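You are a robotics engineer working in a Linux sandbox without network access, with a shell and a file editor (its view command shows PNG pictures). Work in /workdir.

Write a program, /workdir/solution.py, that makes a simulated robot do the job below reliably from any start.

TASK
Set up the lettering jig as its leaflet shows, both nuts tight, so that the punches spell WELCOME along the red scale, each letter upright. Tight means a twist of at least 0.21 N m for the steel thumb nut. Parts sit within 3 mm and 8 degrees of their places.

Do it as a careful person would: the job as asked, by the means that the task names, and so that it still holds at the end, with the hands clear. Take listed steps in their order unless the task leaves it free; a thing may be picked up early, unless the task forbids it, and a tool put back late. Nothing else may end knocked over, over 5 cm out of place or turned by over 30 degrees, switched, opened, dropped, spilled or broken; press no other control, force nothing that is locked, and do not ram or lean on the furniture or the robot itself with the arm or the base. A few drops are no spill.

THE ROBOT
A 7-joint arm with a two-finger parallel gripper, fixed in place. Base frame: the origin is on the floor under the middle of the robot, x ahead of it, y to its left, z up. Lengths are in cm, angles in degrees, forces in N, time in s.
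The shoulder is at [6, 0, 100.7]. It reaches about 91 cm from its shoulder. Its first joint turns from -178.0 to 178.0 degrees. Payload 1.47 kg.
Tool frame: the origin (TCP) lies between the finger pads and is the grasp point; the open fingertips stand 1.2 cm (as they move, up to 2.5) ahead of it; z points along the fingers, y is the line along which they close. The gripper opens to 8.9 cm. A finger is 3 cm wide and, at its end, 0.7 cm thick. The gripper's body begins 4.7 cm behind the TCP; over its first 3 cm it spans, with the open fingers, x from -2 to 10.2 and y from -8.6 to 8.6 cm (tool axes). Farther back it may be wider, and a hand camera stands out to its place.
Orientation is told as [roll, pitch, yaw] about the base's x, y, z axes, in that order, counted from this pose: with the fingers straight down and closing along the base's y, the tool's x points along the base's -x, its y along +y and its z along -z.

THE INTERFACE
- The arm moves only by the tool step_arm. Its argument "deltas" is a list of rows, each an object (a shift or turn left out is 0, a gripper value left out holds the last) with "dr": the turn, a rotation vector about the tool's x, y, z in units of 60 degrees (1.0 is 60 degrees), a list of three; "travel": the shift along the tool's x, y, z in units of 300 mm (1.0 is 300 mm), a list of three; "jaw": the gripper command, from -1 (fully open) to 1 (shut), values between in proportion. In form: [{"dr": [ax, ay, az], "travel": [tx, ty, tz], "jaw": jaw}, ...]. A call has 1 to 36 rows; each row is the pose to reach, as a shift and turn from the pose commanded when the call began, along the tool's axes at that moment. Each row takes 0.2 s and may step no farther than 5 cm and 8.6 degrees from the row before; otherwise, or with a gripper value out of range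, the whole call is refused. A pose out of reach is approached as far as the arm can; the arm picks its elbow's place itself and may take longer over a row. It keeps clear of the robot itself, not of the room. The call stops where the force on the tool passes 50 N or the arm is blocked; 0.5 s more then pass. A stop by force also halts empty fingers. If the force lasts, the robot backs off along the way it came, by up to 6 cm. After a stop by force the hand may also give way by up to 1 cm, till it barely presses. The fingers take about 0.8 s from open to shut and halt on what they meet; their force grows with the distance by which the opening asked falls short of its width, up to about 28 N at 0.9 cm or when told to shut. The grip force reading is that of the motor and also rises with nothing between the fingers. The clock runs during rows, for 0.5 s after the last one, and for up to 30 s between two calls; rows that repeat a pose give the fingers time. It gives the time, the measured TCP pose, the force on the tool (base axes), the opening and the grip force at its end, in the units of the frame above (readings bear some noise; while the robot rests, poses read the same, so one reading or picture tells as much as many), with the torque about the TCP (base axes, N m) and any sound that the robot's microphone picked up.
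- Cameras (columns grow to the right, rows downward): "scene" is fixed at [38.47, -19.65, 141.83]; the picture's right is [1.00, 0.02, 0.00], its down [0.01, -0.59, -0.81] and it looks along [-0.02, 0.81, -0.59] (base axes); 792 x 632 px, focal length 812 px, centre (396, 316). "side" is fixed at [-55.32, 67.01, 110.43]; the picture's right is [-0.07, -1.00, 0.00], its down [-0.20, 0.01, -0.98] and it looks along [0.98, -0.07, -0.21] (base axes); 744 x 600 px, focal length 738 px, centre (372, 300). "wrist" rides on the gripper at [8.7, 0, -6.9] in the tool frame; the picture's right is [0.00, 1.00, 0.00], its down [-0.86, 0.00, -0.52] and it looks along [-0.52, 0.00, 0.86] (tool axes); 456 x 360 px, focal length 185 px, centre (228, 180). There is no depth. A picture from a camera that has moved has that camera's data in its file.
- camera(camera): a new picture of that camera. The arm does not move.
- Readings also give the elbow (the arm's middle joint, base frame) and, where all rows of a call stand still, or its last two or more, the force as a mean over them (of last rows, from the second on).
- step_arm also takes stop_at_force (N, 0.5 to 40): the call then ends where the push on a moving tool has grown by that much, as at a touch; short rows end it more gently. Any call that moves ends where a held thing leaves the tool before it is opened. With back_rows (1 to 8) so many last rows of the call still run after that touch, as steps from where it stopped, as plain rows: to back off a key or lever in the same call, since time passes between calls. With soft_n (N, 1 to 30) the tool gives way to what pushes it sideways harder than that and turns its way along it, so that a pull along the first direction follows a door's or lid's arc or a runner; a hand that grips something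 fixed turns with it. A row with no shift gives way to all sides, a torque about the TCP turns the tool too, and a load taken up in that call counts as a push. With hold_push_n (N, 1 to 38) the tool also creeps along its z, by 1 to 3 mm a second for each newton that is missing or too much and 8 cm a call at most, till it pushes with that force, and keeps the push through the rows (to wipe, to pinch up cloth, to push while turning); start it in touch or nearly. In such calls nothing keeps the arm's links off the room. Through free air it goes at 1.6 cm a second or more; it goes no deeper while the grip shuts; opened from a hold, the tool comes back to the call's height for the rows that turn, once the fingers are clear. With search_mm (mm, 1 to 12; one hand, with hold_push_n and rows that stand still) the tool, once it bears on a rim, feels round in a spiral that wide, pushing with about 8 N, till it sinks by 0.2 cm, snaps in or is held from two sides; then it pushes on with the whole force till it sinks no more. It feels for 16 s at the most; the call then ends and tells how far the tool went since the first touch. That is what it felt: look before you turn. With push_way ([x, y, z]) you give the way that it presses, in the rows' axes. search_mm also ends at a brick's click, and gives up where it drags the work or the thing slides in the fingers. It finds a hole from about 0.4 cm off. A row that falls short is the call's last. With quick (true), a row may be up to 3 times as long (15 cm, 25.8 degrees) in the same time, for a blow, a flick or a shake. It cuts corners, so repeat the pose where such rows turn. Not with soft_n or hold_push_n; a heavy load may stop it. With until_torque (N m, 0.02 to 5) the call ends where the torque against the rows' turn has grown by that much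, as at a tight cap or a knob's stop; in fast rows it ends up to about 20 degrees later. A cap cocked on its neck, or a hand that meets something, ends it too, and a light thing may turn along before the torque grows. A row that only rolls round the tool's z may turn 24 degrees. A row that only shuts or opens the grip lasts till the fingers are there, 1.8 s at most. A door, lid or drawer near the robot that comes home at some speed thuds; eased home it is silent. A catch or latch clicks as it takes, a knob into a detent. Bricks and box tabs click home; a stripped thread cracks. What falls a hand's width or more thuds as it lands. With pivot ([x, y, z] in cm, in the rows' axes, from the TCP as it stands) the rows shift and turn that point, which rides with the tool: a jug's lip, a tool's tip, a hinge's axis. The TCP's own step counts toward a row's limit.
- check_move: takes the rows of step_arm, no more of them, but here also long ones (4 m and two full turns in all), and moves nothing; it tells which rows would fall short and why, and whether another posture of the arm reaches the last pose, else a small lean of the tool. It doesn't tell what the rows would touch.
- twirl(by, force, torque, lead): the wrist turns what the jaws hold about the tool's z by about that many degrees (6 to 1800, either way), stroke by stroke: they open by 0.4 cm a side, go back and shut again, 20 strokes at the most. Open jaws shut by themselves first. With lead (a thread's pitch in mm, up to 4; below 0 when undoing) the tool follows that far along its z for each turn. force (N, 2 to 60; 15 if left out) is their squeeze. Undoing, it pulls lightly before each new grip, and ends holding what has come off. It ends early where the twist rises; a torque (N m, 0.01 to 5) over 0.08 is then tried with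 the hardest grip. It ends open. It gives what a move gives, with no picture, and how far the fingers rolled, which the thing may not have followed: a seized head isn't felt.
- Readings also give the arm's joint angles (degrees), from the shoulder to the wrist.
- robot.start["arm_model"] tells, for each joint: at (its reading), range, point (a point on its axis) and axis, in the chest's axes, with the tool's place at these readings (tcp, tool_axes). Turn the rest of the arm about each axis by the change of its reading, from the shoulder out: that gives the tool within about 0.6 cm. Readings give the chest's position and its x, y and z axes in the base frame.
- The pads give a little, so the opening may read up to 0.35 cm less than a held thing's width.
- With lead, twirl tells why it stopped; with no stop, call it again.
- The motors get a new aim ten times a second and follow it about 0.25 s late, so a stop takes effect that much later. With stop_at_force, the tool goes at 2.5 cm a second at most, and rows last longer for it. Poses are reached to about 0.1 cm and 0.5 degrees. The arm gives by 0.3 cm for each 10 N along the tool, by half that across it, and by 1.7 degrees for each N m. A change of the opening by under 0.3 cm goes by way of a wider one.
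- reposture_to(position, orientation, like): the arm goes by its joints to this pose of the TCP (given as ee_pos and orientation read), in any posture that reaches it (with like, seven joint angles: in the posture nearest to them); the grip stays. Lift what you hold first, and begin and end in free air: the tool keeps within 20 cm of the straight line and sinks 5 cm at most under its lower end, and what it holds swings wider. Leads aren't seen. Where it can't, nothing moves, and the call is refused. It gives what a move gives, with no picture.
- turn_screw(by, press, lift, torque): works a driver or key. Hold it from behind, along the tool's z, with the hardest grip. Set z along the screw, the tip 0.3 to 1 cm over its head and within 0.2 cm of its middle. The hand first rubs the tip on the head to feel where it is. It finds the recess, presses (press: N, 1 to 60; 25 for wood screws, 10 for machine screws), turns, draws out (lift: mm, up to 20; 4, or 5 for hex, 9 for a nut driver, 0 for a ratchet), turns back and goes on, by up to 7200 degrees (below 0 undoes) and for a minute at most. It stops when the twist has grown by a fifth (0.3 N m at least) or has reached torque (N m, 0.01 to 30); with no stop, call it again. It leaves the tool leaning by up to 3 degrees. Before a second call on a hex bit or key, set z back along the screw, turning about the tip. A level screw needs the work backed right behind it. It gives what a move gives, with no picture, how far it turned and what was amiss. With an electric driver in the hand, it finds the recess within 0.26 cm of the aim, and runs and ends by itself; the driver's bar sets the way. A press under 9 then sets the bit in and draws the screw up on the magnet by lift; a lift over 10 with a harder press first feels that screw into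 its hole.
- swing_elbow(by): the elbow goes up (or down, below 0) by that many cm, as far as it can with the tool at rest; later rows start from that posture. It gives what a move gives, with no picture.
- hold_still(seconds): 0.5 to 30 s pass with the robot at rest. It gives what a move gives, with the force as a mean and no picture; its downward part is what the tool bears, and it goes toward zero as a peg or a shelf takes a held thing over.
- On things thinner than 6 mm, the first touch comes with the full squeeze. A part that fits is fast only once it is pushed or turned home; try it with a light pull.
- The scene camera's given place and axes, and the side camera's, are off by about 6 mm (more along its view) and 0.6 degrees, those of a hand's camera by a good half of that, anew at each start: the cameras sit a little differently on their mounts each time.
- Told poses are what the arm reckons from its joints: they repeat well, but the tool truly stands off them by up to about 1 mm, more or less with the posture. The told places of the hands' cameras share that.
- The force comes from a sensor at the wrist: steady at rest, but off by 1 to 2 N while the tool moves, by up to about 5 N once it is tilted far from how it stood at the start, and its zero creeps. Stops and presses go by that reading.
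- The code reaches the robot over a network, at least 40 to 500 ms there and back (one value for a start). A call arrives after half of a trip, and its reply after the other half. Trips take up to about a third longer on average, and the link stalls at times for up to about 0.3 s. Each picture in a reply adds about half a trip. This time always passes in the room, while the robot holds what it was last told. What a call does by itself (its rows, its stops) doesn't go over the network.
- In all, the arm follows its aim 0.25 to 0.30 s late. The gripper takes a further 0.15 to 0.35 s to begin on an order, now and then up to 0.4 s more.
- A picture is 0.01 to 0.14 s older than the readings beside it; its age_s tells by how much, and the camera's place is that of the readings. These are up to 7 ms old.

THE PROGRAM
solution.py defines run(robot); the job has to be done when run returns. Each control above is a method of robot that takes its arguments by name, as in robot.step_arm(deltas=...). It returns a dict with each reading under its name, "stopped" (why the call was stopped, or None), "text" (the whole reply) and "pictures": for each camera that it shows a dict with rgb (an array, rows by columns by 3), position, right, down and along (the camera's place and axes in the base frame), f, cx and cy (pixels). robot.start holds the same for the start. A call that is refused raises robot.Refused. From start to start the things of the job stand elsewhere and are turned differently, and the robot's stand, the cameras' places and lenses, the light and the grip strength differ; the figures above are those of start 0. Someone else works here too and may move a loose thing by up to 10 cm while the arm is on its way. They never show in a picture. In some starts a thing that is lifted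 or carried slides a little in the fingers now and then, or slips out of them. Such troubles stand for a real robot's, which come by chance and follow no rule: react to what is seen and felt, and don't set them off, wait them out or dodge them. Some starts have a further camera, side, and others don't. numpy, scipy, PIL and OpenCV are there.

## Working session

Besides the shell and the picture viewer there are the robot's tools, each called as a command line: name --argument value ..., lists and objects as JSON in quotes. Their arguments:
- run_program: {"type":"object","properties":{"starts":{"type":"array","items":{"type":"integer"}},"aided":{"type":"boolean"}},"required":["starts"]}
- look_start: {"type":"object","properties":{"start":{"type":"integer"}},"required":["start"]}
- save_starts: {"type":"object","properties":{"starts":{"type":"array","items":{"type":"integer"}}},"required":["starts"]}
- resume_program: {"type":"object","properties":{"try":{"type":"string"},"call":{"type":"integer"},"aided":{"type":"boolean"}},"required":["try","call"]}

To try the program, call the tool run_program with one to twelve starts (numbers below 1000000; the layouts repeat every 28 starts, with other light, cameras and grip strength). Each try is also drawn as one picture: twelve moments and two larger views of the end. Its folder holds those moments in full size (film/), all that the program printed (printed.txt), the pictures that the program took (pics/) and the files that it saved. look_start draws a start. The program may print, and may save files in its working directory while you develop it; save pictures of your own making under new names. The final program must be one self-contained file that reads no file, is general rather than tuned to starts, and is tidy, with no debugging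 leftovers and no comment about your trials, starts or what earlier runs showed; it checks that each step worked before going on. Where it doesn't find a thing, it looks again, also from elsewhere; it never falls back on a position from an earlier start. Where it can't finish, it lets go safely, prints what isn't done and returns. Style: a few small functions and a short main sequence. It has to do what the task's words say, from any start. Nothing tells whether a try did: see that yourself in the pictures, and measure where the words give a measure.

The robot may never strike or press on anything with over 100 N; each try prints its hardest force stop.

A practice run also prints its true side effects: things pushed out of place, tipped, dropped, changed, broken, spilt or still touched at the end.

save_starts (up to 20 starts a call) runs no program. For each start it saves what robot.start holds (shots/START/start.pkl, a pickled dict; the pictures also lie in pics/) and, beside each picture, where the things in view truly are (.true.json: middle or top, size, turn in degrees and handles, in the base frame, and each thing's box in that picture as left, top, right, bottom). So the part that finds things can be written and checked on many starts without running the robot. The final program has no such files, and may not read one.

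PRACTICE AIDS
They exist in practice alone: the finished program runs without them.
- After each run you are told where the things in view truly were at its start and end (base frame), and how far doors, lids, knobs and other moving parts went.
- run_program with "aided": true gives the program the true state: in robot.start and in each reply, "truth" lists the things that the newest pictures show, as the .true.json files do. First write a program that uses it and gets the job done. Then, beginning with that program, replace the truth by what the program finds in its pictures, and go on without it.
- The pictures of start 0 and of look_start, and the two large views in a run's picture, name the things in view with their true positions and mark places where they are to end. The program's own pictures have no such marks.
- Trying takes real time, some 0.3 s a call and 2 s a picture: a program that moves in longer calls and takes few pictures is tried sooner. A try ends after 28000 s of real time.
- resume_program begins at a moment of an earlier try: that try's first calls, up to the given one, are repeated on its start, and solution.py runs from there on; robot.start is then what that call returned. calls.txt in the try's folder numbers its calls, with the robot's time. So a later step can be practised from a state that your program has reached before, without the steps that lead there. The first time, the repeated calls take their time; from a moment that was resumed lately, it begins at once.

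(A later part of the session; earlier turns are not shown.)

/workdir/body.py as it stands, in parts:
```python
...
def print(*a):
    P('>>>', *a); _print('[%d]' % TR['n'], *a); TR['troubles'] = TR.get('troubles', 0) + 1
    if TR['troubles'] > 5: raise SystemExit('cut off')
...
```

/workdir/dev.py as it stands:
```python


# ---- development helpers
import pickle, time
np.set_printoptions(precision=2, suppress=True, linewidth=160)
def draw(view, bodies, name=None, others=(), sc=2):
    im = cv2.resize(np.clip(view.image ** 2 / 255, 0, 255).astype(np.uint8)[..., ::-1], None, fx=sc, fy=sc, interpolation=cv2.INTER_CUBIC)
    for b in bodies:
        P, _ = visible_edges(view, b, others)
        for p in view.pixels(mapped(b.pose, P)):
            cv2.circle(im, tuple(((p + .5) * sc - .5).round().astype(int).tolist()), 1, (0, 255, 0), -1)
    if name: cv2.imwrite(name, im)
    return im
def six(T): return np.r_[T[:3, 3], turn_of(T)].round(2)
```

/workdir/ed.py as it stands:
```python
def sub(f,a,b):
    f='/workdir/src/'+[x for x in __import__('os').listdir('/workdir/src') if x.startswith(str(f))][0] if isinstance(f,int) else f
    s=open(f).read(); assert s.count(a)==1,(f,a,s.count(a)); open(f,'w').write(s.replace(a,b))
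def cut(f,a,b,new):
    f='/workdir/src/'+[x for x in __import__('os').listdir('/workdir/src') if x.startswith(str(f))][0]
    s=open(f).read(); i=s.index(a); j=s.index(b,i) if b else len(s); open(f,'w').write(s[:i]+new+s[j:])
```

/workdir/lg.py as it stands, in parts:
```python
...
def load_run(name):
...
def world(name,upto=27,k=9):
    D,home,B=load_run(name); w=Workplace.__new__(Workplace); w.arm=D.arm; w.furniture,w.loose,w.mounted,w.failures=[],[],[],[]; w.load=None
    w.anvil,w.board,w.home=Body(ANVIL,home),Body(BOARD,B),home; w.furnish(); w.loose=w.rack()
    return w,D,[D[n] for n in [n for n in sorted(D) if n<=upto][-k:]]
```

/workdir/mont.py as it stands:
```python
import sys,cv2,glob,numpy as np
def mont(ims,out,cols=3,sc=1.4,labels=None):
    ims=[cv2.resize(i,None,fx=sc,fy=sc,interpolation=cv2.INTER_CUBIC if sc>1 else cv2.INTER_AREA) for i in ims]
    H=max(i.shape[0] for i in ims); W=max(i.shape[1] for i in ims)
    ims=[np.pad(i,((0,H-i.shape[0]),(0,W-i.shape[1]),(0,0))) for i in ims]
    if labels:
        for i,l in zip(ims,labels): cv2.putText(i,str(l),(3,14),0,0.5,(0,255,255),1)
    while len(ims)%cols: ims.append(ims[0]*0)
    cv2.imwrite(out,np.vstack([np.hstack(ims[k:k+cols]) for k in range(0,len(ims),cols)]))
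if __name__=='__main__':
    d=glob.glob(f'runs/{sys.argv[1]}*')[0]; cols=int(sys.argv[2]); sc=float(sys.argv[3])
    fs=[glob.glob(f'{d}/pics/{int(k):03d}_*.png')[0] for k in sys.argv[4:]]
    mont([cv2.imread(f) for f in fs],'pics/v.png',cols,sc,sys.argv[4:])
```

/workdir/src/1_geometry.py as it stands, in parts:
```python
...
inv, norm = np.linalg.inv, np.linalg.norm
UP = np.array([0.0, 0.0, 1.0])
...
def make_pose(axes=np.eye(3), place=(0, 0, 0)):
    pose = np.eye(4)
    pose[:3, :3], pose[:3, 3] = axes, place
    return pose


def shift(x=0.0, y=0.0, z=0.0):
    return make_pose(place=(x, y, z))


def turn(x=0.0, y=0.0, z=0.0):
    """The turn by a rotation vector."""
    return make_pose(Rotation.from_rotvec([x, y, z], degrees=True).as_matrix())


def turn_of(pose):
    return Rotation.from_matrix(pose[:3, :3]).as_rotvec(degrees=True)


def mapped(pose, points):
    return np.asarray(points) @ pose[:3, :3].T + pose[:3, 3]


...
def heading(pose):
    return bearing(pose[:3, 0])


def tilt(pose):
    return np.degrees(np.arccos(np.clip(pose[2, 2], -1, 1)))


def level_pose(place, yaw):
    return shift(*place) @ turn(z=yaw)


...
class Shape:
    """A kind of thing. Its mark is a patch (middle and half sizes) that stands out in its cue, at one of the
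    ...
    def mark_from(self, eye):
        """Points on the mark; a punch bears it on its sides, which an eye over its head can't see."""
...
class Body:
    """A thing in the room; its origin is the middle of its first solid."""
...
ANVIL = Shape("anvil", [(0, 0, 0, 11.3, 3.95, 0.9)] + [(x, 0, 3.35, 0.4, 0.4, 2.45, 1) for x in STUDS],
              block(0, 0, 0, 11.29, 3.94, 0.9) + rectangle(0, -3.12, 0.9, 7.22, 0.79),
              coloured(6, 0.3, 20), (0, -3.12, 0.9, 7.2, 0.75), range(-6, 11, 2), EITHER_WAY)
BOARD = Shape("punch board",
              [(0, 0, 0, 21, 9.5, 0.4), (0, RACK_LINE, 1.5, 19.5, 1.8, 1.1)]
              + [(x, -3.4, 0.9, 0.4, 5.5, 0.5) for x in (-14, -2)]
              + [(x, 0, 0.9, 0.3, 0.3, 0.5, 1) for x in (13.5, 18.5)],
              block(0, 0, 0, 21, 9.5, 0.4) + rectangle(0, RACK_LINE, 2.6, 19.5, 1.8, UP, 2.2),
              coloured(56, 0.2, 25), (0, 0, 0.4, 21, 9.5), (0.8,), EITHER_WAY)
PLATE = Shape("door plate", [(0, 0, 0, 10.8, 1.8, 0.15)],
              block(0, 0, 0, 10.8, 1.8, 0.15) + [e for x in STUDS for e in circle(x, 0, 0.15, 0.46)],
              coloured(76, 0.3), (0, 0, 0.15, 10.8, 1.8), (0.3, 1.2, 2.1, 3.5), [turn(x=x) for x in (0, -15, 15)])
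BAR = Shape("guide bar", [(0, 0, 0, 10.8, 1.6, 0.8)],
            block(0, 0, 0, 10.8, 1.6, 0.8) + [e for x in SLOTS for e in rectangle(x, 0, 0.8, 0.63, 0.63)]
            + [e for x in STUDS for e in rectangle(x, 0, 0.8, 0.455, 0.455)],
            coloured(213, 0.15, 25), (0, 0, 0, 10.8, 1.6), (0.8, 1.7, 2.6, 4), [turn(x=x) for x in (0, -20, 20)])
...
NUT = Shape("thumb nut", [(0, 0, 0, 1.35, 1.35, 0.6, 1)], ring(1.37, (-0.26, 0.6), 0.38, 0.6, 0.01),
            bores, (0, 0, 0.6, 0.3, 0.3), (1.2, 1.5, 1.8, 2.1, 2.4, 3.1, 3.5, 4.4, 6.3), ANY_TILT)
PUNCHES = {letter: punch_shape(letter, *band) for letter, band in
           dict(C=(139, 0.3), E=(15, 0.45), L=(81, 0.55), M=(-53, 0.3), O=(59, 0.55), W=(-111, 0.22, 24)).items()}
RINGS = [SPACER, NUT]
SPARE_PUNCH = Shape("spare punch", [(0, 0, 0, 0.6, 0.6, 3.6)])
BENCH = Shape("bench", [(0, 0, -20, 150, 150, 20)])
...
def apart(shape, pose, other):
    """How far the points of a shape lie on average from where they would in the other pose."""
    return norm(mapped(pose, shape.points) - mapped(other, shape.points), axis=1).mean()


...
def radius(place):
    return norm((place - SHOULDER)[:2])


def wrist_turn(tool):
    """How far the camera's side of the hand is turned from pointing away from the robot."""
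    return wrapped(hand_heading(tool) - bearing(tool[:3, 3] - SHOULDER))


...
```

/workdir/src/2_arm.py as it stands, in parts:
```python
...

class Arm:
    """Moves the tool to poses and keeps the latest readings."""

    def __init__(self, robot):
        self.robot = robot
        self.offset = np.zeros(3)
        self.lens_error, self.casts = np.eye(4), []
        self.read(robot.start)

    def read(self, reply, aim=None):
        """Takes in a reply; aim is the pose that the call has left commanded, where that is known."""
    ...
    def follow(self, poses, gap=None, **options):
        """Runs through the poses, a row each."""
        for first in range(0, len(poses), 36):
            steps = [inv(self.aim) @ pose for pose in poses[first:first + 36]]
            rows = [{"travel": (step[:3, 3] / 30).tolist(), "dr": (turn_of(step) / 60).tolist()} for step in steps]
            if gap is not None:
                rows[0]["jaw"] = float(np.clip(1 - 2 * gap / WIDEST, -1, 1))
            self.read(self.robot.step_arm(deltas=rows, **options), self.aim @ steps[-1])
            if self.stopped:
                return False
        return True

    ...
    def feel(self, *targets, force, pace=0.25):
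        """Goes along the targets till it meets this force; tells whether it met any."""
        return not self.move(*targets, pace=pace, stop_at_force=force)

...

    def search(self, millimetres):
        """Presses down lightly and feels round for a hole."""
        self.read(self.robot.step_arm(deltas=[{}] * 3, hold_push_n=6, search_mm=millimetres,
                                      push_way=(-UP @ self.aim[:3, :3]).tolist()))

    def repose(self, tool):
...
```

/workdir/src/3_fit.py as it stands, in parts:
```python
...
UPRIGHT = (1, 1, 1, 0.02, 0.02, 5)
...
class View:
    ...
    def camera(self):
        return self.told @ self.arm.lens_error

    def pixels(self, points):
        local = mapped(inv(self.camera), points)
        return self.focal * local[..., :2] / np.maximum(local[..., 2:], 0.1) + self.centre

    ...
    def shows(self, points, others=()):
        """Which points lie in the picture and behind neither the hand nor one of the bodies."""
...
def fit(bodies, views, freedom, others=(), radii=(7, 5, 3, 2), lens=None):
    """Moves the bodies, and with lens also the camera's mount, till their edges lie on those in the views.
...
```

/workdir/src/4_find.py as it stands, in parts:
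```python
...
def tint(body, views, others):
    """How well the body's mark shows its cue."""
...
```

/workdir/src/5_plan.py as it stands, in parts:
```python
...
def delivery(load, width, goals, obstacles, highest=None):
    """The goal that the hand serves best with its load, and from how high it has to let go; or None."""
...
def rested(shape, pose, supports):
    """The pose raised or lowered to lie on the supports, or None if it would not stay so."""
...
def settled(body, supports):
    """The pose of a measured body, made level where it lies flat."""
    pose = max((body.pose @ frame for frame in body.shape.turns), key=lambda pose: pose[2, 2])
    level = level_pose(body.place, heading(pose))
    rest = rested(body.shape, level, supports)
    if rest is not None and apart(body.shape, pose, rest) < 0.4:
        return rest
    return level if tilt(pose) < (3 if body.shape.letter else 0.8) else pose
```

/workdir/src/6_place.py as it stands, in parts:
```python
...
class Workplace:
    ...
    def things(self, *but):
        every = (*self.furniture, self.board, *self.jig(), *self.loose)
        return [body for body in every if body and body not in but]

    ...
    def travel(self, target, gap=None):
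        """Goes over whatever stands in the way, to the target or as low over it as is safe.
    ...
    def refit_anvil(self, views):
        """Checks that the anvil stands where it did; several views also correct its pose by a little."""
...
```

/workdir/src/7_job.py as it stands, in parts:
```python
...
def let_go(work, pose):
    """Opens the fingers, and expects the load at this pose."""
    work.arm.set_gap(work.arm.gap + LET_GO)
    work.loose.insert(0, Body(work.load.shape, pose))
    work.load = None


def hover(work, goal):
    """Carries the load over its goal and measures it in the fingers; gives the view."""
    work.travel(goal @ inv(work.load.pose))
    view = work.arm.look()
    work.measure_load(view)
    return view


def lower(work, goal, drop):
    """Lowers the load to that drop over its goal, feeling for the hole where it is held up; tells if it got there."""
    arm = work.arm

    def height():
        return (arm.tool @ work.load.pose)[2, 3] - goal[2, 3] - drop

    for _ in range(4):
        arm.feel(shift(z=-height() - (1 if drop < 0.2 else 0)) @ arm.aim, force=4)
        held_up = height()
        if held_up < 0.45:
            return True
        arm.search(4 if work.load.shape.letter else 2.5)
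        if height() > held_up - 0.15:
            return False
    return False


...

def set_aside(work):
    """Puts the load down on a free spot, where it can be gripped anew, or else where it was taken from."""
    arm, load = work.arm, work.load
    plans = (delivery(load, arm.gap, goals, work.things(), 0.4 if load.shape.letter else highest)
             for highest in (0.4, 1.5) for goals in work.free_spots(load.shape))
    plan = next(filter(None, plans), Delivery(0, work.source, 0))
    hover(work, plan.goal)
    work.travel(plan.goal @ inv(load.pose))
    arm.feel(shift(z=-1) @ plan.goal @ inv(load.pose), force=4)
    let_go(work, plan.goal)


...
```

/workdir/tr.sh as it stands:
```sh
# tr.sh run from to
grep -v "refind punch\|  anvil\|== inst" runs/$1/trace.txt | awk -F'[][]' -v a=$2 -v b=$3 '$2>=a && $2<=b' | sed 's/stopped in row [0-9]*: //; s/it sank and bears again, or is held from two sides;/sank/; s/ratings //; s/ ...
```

```bash
cd /workdir && cat lib.py | head -30; cat errs.py; ls; grep -h "survey lens" runs/02[89]*/trace.txt runs/030*/trace.txt | cut -c1-70
```

```text
import glob, json, os
exec(''.join(open(f).read() for f in sorted(glob.glob('/workdir/src/*.py'))) + open('/workdir/dev.py').read())
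from mont import mont
class FakeArm:
    def __init__(s, lens=np.eye(4), gap=8.88): s.lens_error=lens; s.gap=gap; s.casts=[]
def picture(path):
    j=json.load(open(path.replace('.png','.json'))); j['rgb']=cv2.imread(path)[...,::-1]; return j
import re,sys,glob,numpy as np
np.set_printoptions(precision=2,suppress=True)
for f in sorted(glob.glob(f'runs/{sys.argv[1]}_*/trace.txt')):
    E={}
    for l in open(f):
        m=re.search(r'err\[(.*?)\]',l)
        if not m: continue
        k='nut' if 'inspect thumb' in l else 'part' if 'inspect' in l else 'load' if ' load ' in l else 'anvil' if ' anvil 3' in l else None
        e=np.array(m[1].split(),float)
        if k and abs(e).max()<1: E.setdefault(k,[]).append(e)
    print(f[5:-10],*[f'{k}{np.median(E[k],0)}' for k in ('part','nut','load','anvil') if k in E])
__pycache__
base.py
body.py
body_insert.py
close.py
dbg.py
dev.py
ed.py
errs.py
geo.py
hand.pkl
lg.py
lib.py
logs.py
mk.sh
mont.py
nut.pkl
nutdata.py
pics
ref.pkl
runs
shots
solution.py
src
src_old28
start0
t1.py
t10.py
t11.py
t12.py
t13.py
t14.py
t15.py
t16.py
t17.py
t18.py
t19.py
t2.py
t20.py
t21.py
t22.py
t23.py
t24.py
t25.py
t26.py
t27.py
t28.py
t29.py
t3.py
t30.py
t31.py
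t32.py
t33.py
t4.py
t5.py
t6.py
t7.py
t8.py
t9.py
tab.py
tr.sh
trace_body.py
truth.py
[26] survey lens [-0.22 -0.38 -0.53 -0.17 -0.21 -0.02] anvil [ 24.82 7
[26] survey lens [ 0.23 -0.13 -0.71 -0.3 0.15 -0.04] anvil [ 17.58 60.
[26] survey lens [ 0.08 0.48 0.15 -0.43 0.05 0.38] anvil [ 24.82 67.96
[26] survey lens [-0.17 -0.43 -0.35 0.11 0.05 -0.08] anvil [ 24.71 67.
[26] survey lens [ 0.03 0.08 -0.68 -0.31 0.18 0.04] anvil [ 21.18 57.2
[26] survey lens [ 0.11 -0.11 -0.04 -0.32 0.1 0.18] anvil [ 24.69 60.8
[29] survey lens [-0.22 -0.44 -0.46 -0.22 -0.21  0.  ] anvil [ 24.84  
[29] survey lens [ 0.41 -0.38 -0.18 -0.28  0.03 -0.26] anvil [ 24.67  
[29] survey lens [ 0.23 -0.14 -0.7  -0.28  0.15 -0.06] anvil [ 17.58  
[29] survey lens [ 0.07  0.41  0.27 -0.46  0.07  0.4 ] anvil [ 24.82  
[29] survey lens [-0.22 -0.57 -0.15 -0.13  0.09 -0.02] anvil [ 24.72  
[29] survey lens [ 0.02  0.04 -0.62 -0.33  0.19  0.03] anvil [ 21.17  
[29] survey lens [ 0.12 -0.12  0.1  -0.28  0.07  0.16] anvil [ 24.69  
[29] survey lens [ 0.4  -0.1  -0.42  0.12 -0.03 -0.03] anvil [ 31.73  
[29] survey lens [-0.24 -0.45 -0.49 -0.28 -0.16 -0.01] anvil [ 24.84  
[29] survey lens [ 0.29  0.08  0.69  0.38  0.3  -0.04] anvil [ 28.16  
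[29] survey lens [ 0.42 -0.39 -0.19 -0.32  0.02 -0.24] anvil [ 24.67  
[29] survey lens [-0.23 -0.51 -0.02  0.19  0.04 -0.06] anvil [ 24.66  
[29] survey lens [ 0.17 -0.06 -0.03 -0.06  0.51  0.19] anvil [ 28.28  
[29] survey lens [-0.25 -0.01 -0.19 -0.07  0.41 -0.19] anvil [ 31.74  
```

```bash
cd /workdir && cat > t34.py <<'E'
from lg import *
import sys
name=sys.argv[1]; upto=int(sys.argv[2])
D,home,B=load_run(name)
print([ (t['name'],t['centre'],t.get('turn'),t.get('tilt')) for t in D[sorted(D)[5]].truth][:30])
ns=[n for n in sorted(D) if 8<n<=upto]
print(ns)
def bodies(v):
    out=[]
    for t in v.truth:
        sh={'plate':PLATE,'bar':BAR,'anvil':ANVIL,'board':BOARD}
        for k,s in sh.items():
            if k in t['name']: out.append((s,t))
    return out
for n in ns[:3]: print(n,[(s.name,t) for s,t in bodies(D[n])])
E
python3 t34.py 030_start24 100 | cut -c1-1500
```

```text
[('blank door plate', [36.4, 41.4, 75.9], None, 0), ('blue guide bar', [39.4, 43.5, 76.6], None, 0), ('black spacer', [47.5, 25.0, 75.1], None, 32), ('black spacer', [38.9, 30.7, 74.7], None, 0), ('green letter punch', [42.3, 54.7, 78.4], None, 0), ('red letter punch', [45.4, 51.6, 78.4], None, 0), ('red letter punch', [48.6, 48.5, 78.4], None, 0), ('yellow letter punch', [51.7, 45.4, 78.4], None, 0), ('purple letter punch', [54.8, 42.3, 78.4], None, 0), ('orange letter punch', [61.0, 36.0, 78.4], None, 0), ('blue letter punch', [64.1, 32.9, 78.4], None, 0), ('steel thumb nut', [47.1, 44.7, 75.4], None, 0), ('steel thumb nut', [51.5, 33.5, 75.4], None, 0), ('jig anvil', [24.7, 67.9, 77.3], None, 0), ('white letter punch', [39.2, 57.8, 78.4], None, 0), ('jig leaflet', [38.1, 82.0, 87.9], None, 0)]
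[10, 12, 14, 16, 18, 20, 22, 24, 26, 36, 38, 40, 47, 49, 51, 53, 55, 57, 59, 61, 63, 65, 70, 75, 77, 79, 81, 86, 91, 93, 95, 97, 99]
10 [('door plate', {'name': 'blank door plate', 'centre': [36.4, 41.4, 75.9], 'size': [21.6, 3.6, 0.3], 'yaw': -45.0, 'tilt': 0, 'foot_top_z': [75.8, 76.1]}), ('guide bar', {'name': 'blue guide bar', 'centre': [39.4, 43.5, 76.6], 'size': [21.6, 3.2, 1.6], 'yaw': 134.0, 'tilt': 0, 'foot_top_z': [75.8, 77.4]}), ('anvil', {'name': 'jig anvil', 'centre': [24.7, 67.9, 77.3], 'size': [22.6, 8.0, 6.7], 'yaw': -45.0, 'tilt': 0, 'foot_top_z': [74.0, 80.7]})]
12 [('door plate', {'name': 'blank door plate', 'centre': [36.4, 41.4, 75.9], 'size': [21.6, 3.6, 0.3], 'yaw': -45.0, 'tilt': 0, 'foot_top_z': [75.8, 76.1]}), ('guide bar', {'name': 'blue guide bar', 'centre': [39.4, 43.5, 76.6], 'size': [21.6, 3.2, 1.6], 'yaw': 134.0, 'tilt': 0, 'foot_top_z': [75.8, 77.4]}), ('anvil', {'name': 'jig anvil', 'centre': [24.7, 67.9, 77.3], 'size': [22.6, 8.0, 6.7], 'yaw': -45.0, 'tilt': 0, 'foot_top_z': [74.0, 80.7]})]
14 [('door plate', {'name': 'blank door plate', 'centre': [36.4, 41.4, 75.9], 'size': [21.6, 3.6, 0.3], 'yaw': -45.0, 'tilt': 0, 'foot_top_z': [75.8, 76.1]}), ('guide bar', {'name': 'blue guide bar', 'centre': [39.4, 43.5, 76.6], 'size': [21.6, 3.2, 1.6], 'yaw': 134.0, 'tilt': 0, 'foot_top_z': [75.8, 77.4]}), ('anvil', {'name': 'jig anvil', 'centre': [24.7, 67.9, 77.3], 'size': [22.6, 8.0, 6.7], 'yaw': -45.0, 'tilt': 0, 'foot_top_z': [74.0, 80.7]})]
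```

```bash
cd /workdir && cat > t34.py <<'E'
from lg import *
import sys
name=sys.argv[1]; upto=int(sys.argv[2])
D,home,B=load_run(name); L0=D.arm.lens_error
ns=[n for n in sorted(D) if 8<n<=upto and not 30<n<52]
V=[D[n] for n in ns]
def tb(v):
    out={}
    for t in v.truth:
        for k,s in {'plate':PLATE,'bar':BAR}.items():
            if k in t['name']: out[k]=Body(s,level_pose(t['centre'],t['yaw']))
    return out
T=tb(V[1]); board=Body(BOARD,B)
punch=[Body(PUNCHES['E'],level_pose(t['centre'],heading(B))) for t in D[sorted(D)[5]].truth if 'punch' in t['name'] and 'board' not in t['name']]
bodies=[board,T['plate'],T['bar']]+punch
p0=[b.pose for b in bodies]
print('lens',six(L0))
# joint fit: bodies level and free in xyz, lens free
for sel,lab in ((V,'all'),([v for v,n in zip(V,ns) if n<30],'survey'),([v for v,n in zip(V,ns) if n>30],'inspect')):
    for b,p in zip(bodies,p0): b.pose=p
    D.arm.lens_error=L0
    sh=fit(bodies,sel,UPRIGHT,bodies,(5,3,2,2),lens=(1,1,1,1,1,1))
    print(lab,len(sel),'lens',six(D.arm.lens_error),sh.round(2))
    print('   ',[ (b.place-p[:3,3]).round(2).tolist() for b,p in zip(bodies,p0)][:5])
    if lab=='all': La=D.arm.lens_error; pa=[b.pose for b in bodies]
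for b,p in zip(bodies,pa): b.pose=p
for n,v in zip(ns,V):
    D.arm.lens_error=La
    sh=fit(bodies,[v],(1e-4,)*6,bodies,(5,3,2,2),lens=(.3,.3,.3,.01,.01,.01))
    print(n,'cam shift in base',(v.camera[:3,3]-(v.told@La)[:3,3]).round(2),'r %.0f z %.0f wrist %.0f lean %.0f'%(radius(v.tool[:3,3]),v.tool[2,3],wrist_turn(v.tool),180-tilt(v.tool)),sh[:3].round(2))
E
python3 t34.py 030_start24 66 | cut -c1-300
```

```text
lens [-0.23 -0.51 -0.02  0.19  0.04 -0.06]
all 16 lens [-0.13 -0.54 -0.12  0.08 -0.05 -0.13] [0.69 0.73 0.79 0.64 0.58 0.53 0.63 0.75 0.83 0.81 0.69]
    [[0.06, 0.01, 0.16], [0.01, 0.22, 0.18], [0.03, 0.24, 0.14], [0.01, 0.19, 0.06], [0.04, 0.17, 0.06]]
survey 9 lens [-0.13 -0.53 -0.15 -0.02 -0.04 -0.17] [0.8  0.76 0.89 0.84 0.83 0.78 0.78 0.81 0.84 0.8  0.84]
    [[0.03, -0.07, 0.16], [0.04, 0.14, 0.2], [0.02, 0.17, 0.17], [0.02, 0.15, 0.13], [0.05, 0.14, 0.15]]
inspect 7 lens [-0.23 -0.48 -0.27  0.1   0.35 -0.32] [0.68 0.72 0.76 0.72 0.71 0.72 0.7  0.83 0.   0.   0.81]
    [[0.07, 0.08, 0.33], [0.0, 0.24, 0.38], [0.01, 0.29, 0.33], [-0.04, 0.34, 0.35], [0.01, 0.34, 0.31]]
10 cam shift in base [0.06 0.07 0.05] r 70 z 90 wrist 91 lean 5 [0.88 0.68 1.  ]
12 cam shift in base [-0.04  0.07  0.09] r 61 z 88 wrist 0 lean 26 [0.8  0.06 0.79]
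14 cam shift in base [-0.03  0.33  0.28] r 70 z 90 wrist -91 lean 5 [0.96 0.62 0.04]
16 cam shift in base [-0.05  0.06  0.  ] r 43 z 87 wrist -0 lean 17 [0.84 0.74 0.99]
18 cam shift in base [0.   0.05 0.04] r 66 z 88 wrist -52 lean 0 [0.79 0.84 0.93]
20 cam shift in base [0.01 0.03 0.02] r 62 z 87 wrist -0 lean 15 [0.65 0.67 0.9 ]
22 cam shift in base [0.02 0.01 0.06] r 67 z 88 wrist 52 lean 0 [0.75 0.79 0.94]
24 cam shift in base [-0.05  0.01  0.08] r 44 z 86 wrist 36 lean 25 [0.95 0.71 0.7 ]
26 cam shift in base [-0.03  0.05  0.03] r 42 z 86 wrist -36 lean 23 [0.8  0.76 0.91]
53 cam shift in base [0.02 0.08 0.02] r 51 z 88 wrist 93 lean 5 [0.81 0.77 0.86]
55 cam shift in base [ 0.03 -0.06 -0.  ] r 45 z 86 wrist 0 lean 17 [0.91 0.73 0.77]
57 cam shift in base [-0.   -0.06 -0.1 ] r 52 z 88 wrist -92 lean 5 [0.73 0.75 0.86]
59 cam shift in base [ 0.   -0.05 -0.12] r 55 z 88 wrist -93 lean 5 [0.71 0.69 0.76]
61 cam shift in base [-0.01 -0.04 -0.05] r 48 z 86 wrist -0 lean 20 [0.8  0.75 0.92]
63 cam shift in base [ 0.01 -0.07 -0.13] r 55 z 88 wrist 92 lean 5 [0.67 0.8  0.84]
65 cam shift in base [ 0.03 -0.09 -0.13] r 55 z 81 wrist 82 lean 0 [0.86 0.78 0.84]
```

```bash
cd /workdir && ls runs/030_start4; sed -n 50,60p runs/030_start4/calls.txt | cut -c1-400; for r in runs/02[89]* runs/030*; do echo "$r: $(awk '/grip (door|guide)/{k=substr($3,1,1)} /grip (spacer|thumb|punch)/{k=""} k&&/search|lower/{printf "%s %s | ", k, $0}' $r/trace.txt | sed 's/\[[0-9]*\] *//g; s/  */ /g; s/it sank and[^|]*/sank/g; s/stopped in row [0-9]*: //g; s/F \[[^]]*\]//g; s/\[ /[/g; s/drop //g'| cut -c1-420)"; done
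```

```text
calls.txt
film
film.png
joints.txt
log.pkl
pics
printed.txt
solution.py
trace.txt
views.pkl
50 125.0 s step_arm
51 126.8 s step_arm
52 130.9 s step_arm
53 131.0 s camera
54 133.6 s step_arm
55 135.8 s step_arm
56 139.7 s step_arm
57 140.8 s step_arm
58 146.1 s step_arm
59 148.3 s step_arm
60 148.4 s camera
runs/028_start0: d lower True 0.12 [-0.07 -0.04 0.08 -0.1 0.03 0.27]  | g search [0.03 -0.07 -3.08] z 83.55 sank| g lower True 0.00 [-0.06 0.02 0.04 0.02 -0.35 0.16]  | 
runs/028_start21: d search [-0.07 0. -4.58] z 82.83 sank| d lower True 0.10 [0.07 0.01 0.01 -0.1 0.31 0.04]  | 
runs/028_start22: g search [0.02 -0.1 -2.42] z 83.71 sank| g lower True 0.00 [-0.03 0.14 0.06 0.36 -0.91 -0.39]  | 
runs/028_start24: 
runs/028_start26: g search [-0.07 -0.01 -3.13] z 83.48 sank| g lower True 0.00 [-0.03 0.07 0.02 -0.72 1.14 -0.08]  | 
runs/028_start27: d lower True 0.14 [0.02 -0.01 0.06 -0. 0.05 0.1 ]  | 
runs/029_start0: d lower True 0.15 [-0.01 -0.01 0.14 0.09 0.18 -0.12]  | g search [0.04 -0.09 -0.59] z 80.96 sank| g lower True 0.00 [-0.02 0.11 0.02 -0.71 -0.88 0.1 ]  | 
runs/029_start13: d search [-0.17 0.02 -0.83] z 81.05 sank| d search [0.07 -0.09 -2.07] z 80.32 sank| d lower True 0.06 [-0.05 0.01 0.08 -0.01 0.15 0.5 ]  | 
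runs/029_start21: d search [-0.15 -0.01 -4.65] z 82.92 sank| d lower True 0.13 [0.01 0.05 0.07 0.1 1.75 0.36]  | g search [-0.05 -0.2 -1.07] z 83.50 sank| g search [-0.04 -0.04 -2.1 ] z 82.43 sank| g lower True 0.00 [-0.03 0.16 -0. -0.02 -2.32 -0.42]  | 
runs/029_start22: d lower True 0.12 [0.02 0.02 0.09 -0.1 0.21 0.05]  | g search [0. -0.11 -0.84] z 81.16 sank| g lower True 0.00 [0.05 0.11 0.04 -0.1 -1.52 -0.04]  | 
runs/029_start24: d search [-0.15 -0.05 -4.54] z 83.02 sank| d lower True 0.19 [0.12 0.13 0.33 -0.11 0.18 0.13]  | g search [0.02 -0.09 -3.16] z 83.50 sank| g lower True 0.00 [-0.13 0.08 0.25 -0.23 1.06 0.35]  | 
runs/029_start26: d lower True 0.03 [-0.05 0.03 0.05 -0.01 0.13 0.03]  | g search [-0.02 -0.18 -2.52] z 83.41 sank| g lower True 0.00 [-0.08 0.11 0.04 -0.33 -0.95 0.2 ]  | 
runs/029_start27: d lower True 0.10 [0.01 0. 0.14 -0.16 0.19 -0.03]  | g search [0.06 -0.16 -1.21] z 81.52 sank| g lower True 0.00 [-0.15 0.06 0.02 0.08 -0.02 0.12]  | 
runs/029_start3: d search [-0.04 -0.03 -2.43] z 80.77 sank| d lower True 0.05 [0.1 0.07 0.07 -0. -2.93 -0.15]  | g lower True 0.00 [-0.03 0. 0.04 -0.02 0.05 -0.01]  | 
runs/030_start0: d search [0.08 -0.06 -2.85] z 81.07 sank| d lower True 0.11 [0.09 -0.1 0.09 -0.11 0.24 -0.17]  | g search [-0.07 -0.1 -0.79] z 81.15 sank| g lower True 0.00 [0. 0.07 -0.01 -0.85 0.56 0.24]  | 
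runs/030_start10: d search [-0.11 -0.16 -1.91] z 83.00 sank| d search [0.16 0.02 -2.82] z 81.09 sank| d lower True 0.01 [-0.11 0.07 0.07 0.09 0.14 0.4 ]  | g search [-0.04 -0.08 -1.88] z 83.32 sank| g search [-0.02 -0.05 0. ] z 81.44 sank| g lower False 0.00 [-0.04 0.12 1.24 -0.41 -0.2 0.2 ]  | g search [-0.16 0.06 -1.94] z 82.18 sank| g lower True 0.00 [-0.05 0.06 0.04 -0.12 0.32 -0.18]  | 
runs/030_start13: d lower True 0.11 [-0.03 -0.03 0.12 0.1 0.04 0.05]  | g lower True 0.00 [-0. -0.04 0.06 -0.32 0.17 -0.04]  | 
runs/030_start24: d lower True 0.23 [0.1 0.03 0.55 0.1 -0.2 0.19]  | g search [0.06 -0.25 -3.22] z 83.45 sank| g lower True 0.00 [-0.22 0.07 0.3 -0.14 0.75 0. ]  | 
runs/030_start4: d search [-0.03 -0.17 -1.35] z 82.96 sank| d search [-0.03 0. -0.04] z 81.60 sank| d lower False 0.08 [0.01 0.05 3.37 -0.81 -3.49 -0.35]  | d search [-0.51 -0.1 -0.88] z 83.14 sank| d search [-0.19 0.24 -1.25] z 82.00 sank| d search [-0.1 0.03 -0.19] z 80.75 | d search [-0.12 -0.17 0.02] z 80.56 sank| d lower False 0.22 [0.31 0.53 2.5 -0.75 3.93 -1.23]  | 
runs/030_start7: d search [-0.09 -0.2 -2.55] z 80.77 | d lower True 0.18 [0.01 0.18 0.18 0.09 -0.44 0.08]  | g lower True 0.00 [0.03 0.07 0.05 0.09 -0.24 0.08]  | 
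```

```bash
cd /workdir && cat > t35.py <<'E'
import re,glob,sys,numpy as np
np.set_printoptions(precision=2,suppress=True)
S={};N={}
for f in sorted(sum((glob.glob(f'runs/{p}_*/trace.txt') for p in sys.argv[1:]),[])):
    k=None;mv=np.zeros(3);n=0
    for l in open(f):
        m=re.search(r'grip (\w+)',l)
        if m: k=m[1]
        m=re.search(r'search \[(.*?)\]',l)
        if m: mv+=np.array(m[1].split(),float);n+=1
        if ' lower ' in l:
            N.setdefault(k,[]).append(('True' in l,n))
            if n and 'True' in l: S.setdefault(k,[]).append(mv[:2].copy())
            mv[:]=0;n=0
for k in N:
    a=np.array(S.get(k,[[0,0]])); n=np.array(N[k])
    print(k,'tries',len(n),'ok',n[:,0].sum(),'searched',(n[:,1]>0).sum(),'median move',np.median(a,0),'sd',a.std(0))
E
python3 t35.py 028 029 030
```

```text
door tries 18 ok 16 searched 10 median move [-0.08 -0.06] sd [0.08 0.06]
spacer tries 72 ok 40 searched 58 median move [-0.07 -0.1 ] sd [0.26 0.41]
guide tries 16 ok 15 searched 13 median move [ 0.01 -0.1 ] sd [0.07 0.08]
thumb tries 64 ok 40 searched 52 median move [-0.04 -0.19] sd [0.12 0.15]
punch tries 36 ok 35 searched 3 median move [-0.02 -0.28] sd [0.13 0.1 ]
```

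```bash
cd /workdir && python3 t35.py 029; python3 t35.py 030; for r in runs/030*0 runs/030*13 runs/030*7 runs/029_start2[127]; do echo "$r: $(awk '/grip (spacer|thumb)/{k=substr($3,1,1); for(i=1;i<=NF;i++) if($i=="wrist") w=$(i+1)} /grip (door|guide|punch)/{k=""} k&&/search|lower/{printf "%s %s | ", k w, $0}' $r/trace.txt | sed 's/\[[0-9]*\] *//g; s/  */ /g; s/it sank and[^|]*/sank/g; s/stopped in row [0-9]*: //g; s/F \[[^]]*\]//g; s/\[ /[/g; s/drop [0-9.]* \[[^]]*\]//g; s/search //g'| cut -c1-620)"; done
```

```text
door tries 8 ok 8 searched 4 median move [-0.12 -0.04] sd [0.05 0.02]
spacer tries 15 ok 15 searched 6 median move [-0.07 -0.1 ] sd [0.03 0.04]
guide tries 7 ok 7 searched 6 median move [ 0.01 -0.14] sd [0.05 0.05]
thumb tries 14 ok 14 searched 8 median move [-0.11 -0.16] sd [0.11 0.14]
punch tries 6 ok 5 searched 1 median move [0. 0.] sd [0. 0.]
door tries 7 ok 5 searched 5 median move [ 0.05 -0.14] sd [0.07 0.06]
spacer tries 11 ok 11 searched 6 median move [-0.01 -0.12] sd [0.05 0.07]
guide tries 6 ok 5 searched 4 median move [-0.07 -0.1 ] sd [0.09 0.13]
thumb tries 44 ok 20 searched 39 median move [-0.02 -0.19] sd [0.12 0.14]
punch tries 28 ok 28 searched 2 median move [-0.02 -0.28] sd [0.13 0.1 ]
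runs/030_start0: s5 lower True   | s13 lower True   | t7 lower True   | t2 [-0.03 0.06 -0.65] z 83.44 sank| t2 lower True   | t-1 lower True   | 
runs/030_start10: s2 [-0.04 -0.19 -4.42] z 83.33 sank| s2 lower True   | s10 [-0.07 -0.16 -4.4 ] z 83.21 sank| s10 lower True   | t13 [-0.06 -0.18 -0.94] z 83.41 sank| t13 lower True   | t-14 [0.06 -0.05 -0.77] z 83.90 sank| t-14 lower True   | 
runs/030_start13: s-2 [0. -0.04 -4.43] z 83.26 sank| s-2 lower True   | s18 lower True   | t-6 [-0.2 -0.24 -1.01] z 83.43 sank| t-6 lower True   | t6 lower True   | 
runs/030_start7: s5 lower True   | s-2 [-0.02 -0.07 -3.32] z 82.10 sank| s-2 lower True   | t5 [-0.16 -0.19 -0.85] z 83.41 sank| t5 lower True   | t36 lower True   | 
runs/029_start21: s0 [-0.1 -0.03 -1.29] z 83.33 sank| s0 [-0.01 -0.08 -2.05] z 82.03 sank| s0 [0.01 0.03 -0.52] z 79.96 sank| s0 lower True   | s24 lower True   | t6 [-0.28 -0.2 -0.86] z 83.46 sank| t6 lower True   | t-4 [-0.08 -0.08 -0.84] z 83.44 sank| t-4 lower True   | 
runs/029_start22: s1 [-0.05 -0.11 -4.45] z 83.33 sank| s1 lower True   | s2 lower True   | t-4 [-0.03 0.08 -0.8 ] z 83.38 sank| t-4 lower True   | t23 lower True   | 
runs/029_start27: s32 [-0.08 -0.05 -3.03] z 82.05 sank| s32 lower True   | s14 [-0.05 -0.13 -4.55] z 83.42 sank| s14 lower True   | t0 [-0.22 -0.13 -0.88] z 83.46 sank| t0 lower True   | t90 lower True   | 
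```

```bash
cd /workdir && cat > t36.py <<'E'
from lg import *
import sys,glob
for r in sorted(sum((glob.glob(f'runs/{p}_*') for p in sys.argv[1:]),[])):
    if not os.path.exists(r+'/log.pkl'): continue
    w,D,V=world(r[5:])
    row=[]
    for k,sp in enumerate(w.loose):
        t={l:tint(Body(s,sp.pose),V,w.things(sp)) for l,s in PUNCHES.items()}
        b=sorted(t,key=t.get)[::-1]
        row.append('%s%.2f/%.2f'%(b[0],t[b[0]],t[b[1]]))
    sp=w.loose[7]; hs=[]
    for v in V:
        p=mapped(sp.pose,PUNCHES['O'].mark_from(mapped(inv(sp.pose),v.camera[:3,3])))
        if len(p):
            p=p[v.shows(p,w.things(sp))]
            if len(p):
                px=v.pixels(p).round().astype(int); hs+=list(zip(v.hue[px[:,1],px[:,0]],v.strength[px[:,1],px[:,0]]))
    print(r[5:].ljust(12),*row,'O',np.median(hs,0).round(2))
E
python3 t36.py 029 030
```

```text
029_start0   L0.00/0.00 C0.80/0.00 E0.95/0.00 E0.90/0.00 L0.94/0.08 M0.82/0.00 E0.00/0.00 O0.91/0.15 W0.97/0.00 O [62.42  0.57]
029_start13  O0.00/0.00 C0.80/0.00 E0.92/0.00 E0.77/0.00 L0.93/0.08 M0.91/0.00 E0.01/0.00 O0.87/0.23 W0.95/0.00 O [64.3   0.72]
029_start21  O0.02/0.01 C0.55/0.00 E0.65/0.00 E0.66/0.00 L0.99/0.09 M0.83/0.00 E0.01/0.00 O0.85/0.25 W0.86/0.00 O [62.89  0.78]
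029_start22  L0.00/0.00 C0.82/0.00 E0.87/0.00 E0.86/0.00 L0.84/0.10 M0.77/0.00 E0.01/0.00 O0.87/0.15 W0.98/0.00 O [60.5   0.65]
029_start24  L0.00/0.00 C0.63/0.00 E0.84/0.00 E0.82/0.00 L0.77/0.08 M0.80/0.00 M0.00/0.00 O0.66/0.08 W0.96/0.00 O [57.94  0.39]
029_start26  L0.01/0.00 C0.74/0.00 E0.88/0.00 E0.78/0.00 L0.86/0.10 M0.74/0.00 E0.01/0.00 O0.87/0.22 W0.92/0.00 O [62.51  0.69]
029_start27  O0.01/0.01 C0.70/0.00 E0.86/0.00 E0.72/0.00 L0.83/0.11 M0.83/0.00 E0.01/0.00 O0.86/0.10 W0.79/0.01 O [59.18  0.66]
029_start3   O0.01/0.00 C0.82/0.00 E0.90/0.00 E0.78/0.00 L0.85/0.11 M0.79/0.00 E0.00/0.00 O0.87/0.12 W0.93/0.00 O [60.11  0.62]
030_start0   L0.00/0.00 C0.81/0.00 E0.94/0.00 E0.90/0.00 L0.94/0.08 M0.81/0.00 E0.00/0.00 O0.91/0.16 W0.99/0.00 O [62.7   0.57]
030_start10  O0.00/0.00 C0.75/0.00 E0.87/0.00 E0.83/0.00 L0.62/0.06 M0.83/0.00 M0.02/0.00 O0.52/0.09 W0.89/0.01 O [62.23  0.29]
030_start13  O0.00/0.00 C0.79/0.00 E0.92/0.00 E0.79/0.00 L0.93/0.08 M0.92/0.00 E0.00/0.00 O0.86/0.24 W0.95/0.00 O [64.26  0.71]
030_start24  L0.00/0.00 C0.65/0.00 E0.87/0.00 E0.86/0.00 L0.78/0.07 M0.79/0.00 M0.00/0.00 O0.67/0.09 W0.96/0.00 O [58.1   0.38]
030_start4   L0.00/0.00 C0.74/0.00 E0.90/0.00 E0.83/0.00 L0.84/0.07 M0.82/0.00 M0.01/0.00 O0.65/0.16 W0.88/0.00 O [60.31  0.46]
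030_start7   O0.00/0.00 C0.74/0.00 E0.88/0.00 E0.83/0.00 L0.89/0.10 M0.82/0.00 M0.00/0.00 O0.77/0.19 W0.94/0.00 O [56.84  0.55]
```

```bash
cd /workdir && grep -h "inspect punch" runs/029*/trace.txt runs/030*/trace.txt | sed 's/.*inspect punch \(.\) \([A-Za-z]*\).*tilt [0-9]*\/[0-9a-zA-Z]* \(\[[^]]*\]\)\(.*\)/\1 \3 \4/; s/in anvil.*/A/' | sort | awk '{k=$1; $1=""; a[k]=a[k] $0} END{for(k in a) print k, a[k]}' | sed 's/  */ /g' | cut -c1-520
```

```text
[491] inspect punch W True [-40. -8.7 3.1] ratings 0.61 0.61 1 err[-0.11 0.29 0.06] tilt 0/0 A
O [0.32 0.25 0.44 0.26] [0.68 0.47 0.56 0.54] A [0.68 0.53 0.63 0.55] [0.68 0.56 0.62 0.57] [0.69 0.5 0.47 0.54] A [0.71 0.51 0.6 0.47] A [0.71 0.51 0.63 0.51] [0.72 0.51 0.61 0.52] [0.72 0.58 0.63 0.59] A
[437] inspect punch W True [-39.8 -8.6 3.1] ratings 0.73 0.73 1 err[-0.09 0.24 0.06] tilt 0/0 A
[409] inspect punch W True [17.5 7. 4. ] ratings 0.75 0.75 1 err[-0.08 0.05 0.03] tilt 1/0
[251] inspect punch W False [-40.5 5.3 5.3] ratings 0.23 0.29 10 err[-0.1 0.13 0.03] tilt 0/0 A
C [0.78 0.39 0.17 0.29] A [0.8 0.33 0.52 0.44] A [0.8 0.46 0.55 0.43] [0.82 0.17 0.53 0.4 ] A [0.82 0.37 0.48 0.35] [0.82 0.41 0.37 0.43] A [0.82 0.41 0.49 0.4 ] [0.82 0.44 0.54 0.39]
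[592] inspect punch W True [-39.9 -8.4 3.1] ratings 0.56 0.68 28 err[-0.05 0.17 0.06] tilt 0/0 A
[626] inspect punch W False [-39.4 -1.1 5.2] ratings 0.14 0.14 1 err[0.01 0.26 0.06] tilt 0/0 A
[509] inspect punch W True [-39.9 -8.7 3.1] ratings 0.71 0.71 1 err[-0.16 0.26 0.06] tilt 0/0 A
[318] inspect punch W False [-41.7 3. 5.3] ratings 0.21 0.21 10 err[ 0.06 -0.03 -0.01] tilt 0/1 A
[281] inspect punch W False [-40.3 5.4 5.2] ratings 0.25 0.25 10 err[-0.01 0.03 -0.1 ] tilt 2/0 A
E [ 0.22 0.22 -0.05 0.67] [ 0.84 0.18 0.42 -0.01] [ 0.85 -0.1 0.38 0.17] A [ 0.86 0.16 0.41 -0.01] [ 0.86 0.22 0.38 -0.02] [ 0.86 -0.15 0.33 0.19] A [ 0.87 0.19 0.38 -0.01] [0.8 0.16 0.37 0.15] A [0.82 0.24 0.46 0.06] [0.83 0.11 0.37 0.14] A [0.83 0.21 0.46 0.09] [0.84 0.01 0.39 0.14] A [0.84 0.01 0.44 0.13] A [0.85 0.24 0.42 0.08] [0.85 0.27 0.44 0.06] [0.86 0.13 0.41 0.1 ] A [0.86 0.16 0.32 0.04] A
[473] inspect punch W True [-39.9 -8.5 3.1] ratings 0.73 0.73 1 err[-0.07 0.26 0.06] tilt 0/0 A
[352] inspect punch W False [-40.1 -0.5 5.3] ratings 0.31 0.31 10 err[ 0.15 -0.06 -0.03] tilt 0/0 A
[610] inspect punch W True [-40. -8.8 3.1] ratings 0.69 0.69 1 err[-0.17 0.28 0.06] tilt 0/0 A
[302] inspect punch W True [17.5 7. 3.9] ratings 0.61 0.61 1 err[-0.06 0.08 -0.06] tilt 1/0
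[419] inspect punch W True [17.5 7. 4. ] ratings 0.68 0.68 1 err[0.02 0.39 0.2 ] tilt 0/0
[569] inspect punch W True [-39.9 -8.5 3.1] ratings 0.58 0.73 28 err[-0.08 0.27 0.06] tilt 0/0 A
[551] inspect punch W True [-39.9 -8.6 3.1] ratings 0.76 0.76 1 err[-0.06 0.28 0.06] tilt 0/0 A
[425] inspect punch W False [-41.3 2.8 5.3] ratings 0.17 0.17 1 err[-0.15 -0.04 0.03] tilt 0/0 A
[235] inspect punch W True [17.5 7.1 3.9] ratings 0.63 0.63 1 err[-0.03 0.2 -0.14] tilt 2/0
W [0.78 0.39 0.34 0.38] A [0.79 0.35 0.39 0.4 ] [0.8 0.39 0.31 0.42] [0.8 0.41 0.43 0.41] [0.81 0.4 0.41 0.42] A [0.81 0.48 0.43 0.43] A [0.81 0.49 0.44 0.49] A [0.83 0.46 0.45 0.47]
[455] inspect punch W True [-39.9 -8.8 3.1] ratings 0.77 0.77 1 err[0. 0.25 0.06] tilt 0/0 A
[311] inspect punch W False [-40.3 5.4 5.2] ratings 0.26 0.26 10 err[ 0.01 0.03 -0.13] tilt 2/0 A
L [ 0.87 0.23 -0.01 0.09] [ 0.9 0.22 -0.14 0.11] A [ 0.9 0.3 -0.02 0.1 ] [ 0.91 0.22 -0.04 0.12] [ 0.91 0.29 -0.05 0.12] A [ 0.92 0.25 -0. 0.13] A [0.91 0.18 0.01 0.15] A [0.91 0.3 0.02 0.12]
[341] inspect punch W False [-40.3 5.3 5.2] ratings 0.2 0.2 10 err[ 0.01 0.01 -0.15] tilt 2/0 A
[336] inspect punch W True [17.6 7.1 4. ] ratings 0.49 0.49 1 err[ 0.07 0.17 -0.03] tilt 1/0
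M [0.74 0.39 0.29 0.37] [0.76 0.35 0.34 0.38] A [0.76 0.38 0.43 0.38] [0.77 0.38 0.39 0.39] [0.77 0.38 0.45 0.39] A [0.79 0.4 0.46 0.41] A [0.82 0.38 0.38 0.43] A [0.86 0.36 0.55 0.43]
```

```bash
cd /workdir && grep "inspect punch O" runs/030_start10/trace.txt | cut -c1-200; cat > e1.py <<'E'
from ed import *
sub(1,'''SPARE_PUNCH = Shape(''','''ANVIL_BED = Shape("anvil without its studs", ANVIL.solids[:1])
SPARE_PUNCH = Shape(''')
sub(5,'''    rest = rested(body.shape, level, supports)
''','''    rest = rested(body.shape, level, [Body(ANVIL_BED, b.pose) if b.shape is ANVIL else b for b in supports])
''')
sub(2,'''    def search(self, millimetres):
        """Presses down lightly and feels round for a hole."""
        self.read(self.robot.step_arm(deltas=[{}] * 3, hold_push_n=6, search_mm=millimetres,
                                      push_way=(-UP @ self.aim[:3, :3]).tolist()))
''','''    def press(self, rows, **options):
        """Runs the rows while pressing down lightly."""
        way = (-UP @ self.aim[:3, :3]).tolist()
        self.read(self.robot.step_arm(deltas=rows, hold_push_n=6, push_way=way, **options))

    def search(self, millimetres):
        """Feels round for a hole."""
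        self.press([{}] * 3, search_mm=millimetres)

    def wiggle(self):
        """Shakes down a part that binds, or that has found only one of its two studs."""
        phases = np.linspace(0, 2 * np.pi, 31)[1:]
        self.press(as_rows(shift(0.08 * np.sin(5 * a), 0.22 * np.sin(2 * a)) @ turn(z=0.6 * np.sin(3 * a)) for a in phases))
''')
sub(2,'''class Arm:
''','''def as_rows(steps):
    return [{"travel": (step[:3, 3] / 30).tolist(), "dr": (turn_of(step) / 60).tolist()} for step in steps]


class Arm:
''')
sub(2,'''            rows = [{"travel": (step[:3, 3] / 30).tolist(), "dr": (turn_of(step) / 60).tolist()} for step in steps]
''','''            rows = as_rows(steps)
''')
cut(7,'def lower(','def set_aside','''def lower(work, tool, drop):
    """Lowers the load till the tool is that drop over its pose, feeling for the hole where it is held up.

    It tells whether the load got there, or else is caught on the studs so that it can't be drawn off.
    """
    arm, top = work.arm, work.arm.aim[2, 3]

    def straight(z):
        return make_pose(tool[:3, :3], (*arm.aim[:2, 3], z))

    def height():
        return arm.tool[2, 3] - tool[2, 3] - drop

    for _ in range(5):
        arm.feel(straight(arm.aim[2, 3]), straight(tool[2, 3] + drop - (drop < 0.2)), force=4)
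        held_up = height()
        if held_up < 0.55:
            return True
        arm.search(4 if work.load.shape.letter else 2.5)
        if height() > held_up - 0.15:
            arm.wiggle()
        if height() > held_up - 0.15:
            break
    return arm.feel(straight(top), force=12, pace=0.5)


def insert(work, goals):
    """Sets the load on the studs or into its slot; it is set aside if it doesn't go on, or is a nut that has slid."""
    arm, load, gripped = work.arm, work.load, work.load.pose
    plan = delivery(load, arm.gap, goals, work.things())
    for nudge in (0, 0.3, -0.3) if plan else ():
        seat = inv(work.anvil.pose) @ plan.goal
        work.refit_anvil([hover(work, plan.goal)])
        if load.shape is NUT and apart(NUT, load.pose, gripped) > 0.4:
            break
        plan = delivery(load, arm.gap, goals, work.things()) or plan
        tool = plan.goal @ inv(load.pose)
        work.travel(shift(*nudge * np.cross(tool[:3, 1], UP)) @ tool)
        if lower(work, plan.goal, plan.drop):
            return let_go(work, plan.goal)
    set_aside(work)


''')
E
echo
```

```text
[430] inspect punch O False [2.3 4.4 2.4] ratings 0.07 0.66 111 err[-3.36 -0.37 -1.62] tilt 78/0 [0.32 0.25 0.44 0.26] 
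[460] inspect punch O True [13.2  7.   4. ] ratings 0.73 0.73 1 err[-0.12 -0.06  0.03] tilt 0/0 [0.68 0.56 0.62 0.57] 
[476] inspect punch O True [-33.4   2.7   5.3] ratings 0.83 0.83 1 err[-0.14 -0.06 -0.  ] tilt 0/0 [0.69 0.5  0.47 0.54] in anvil [ 1.95 -0.09  4.85  0.    0.    3.67]
```

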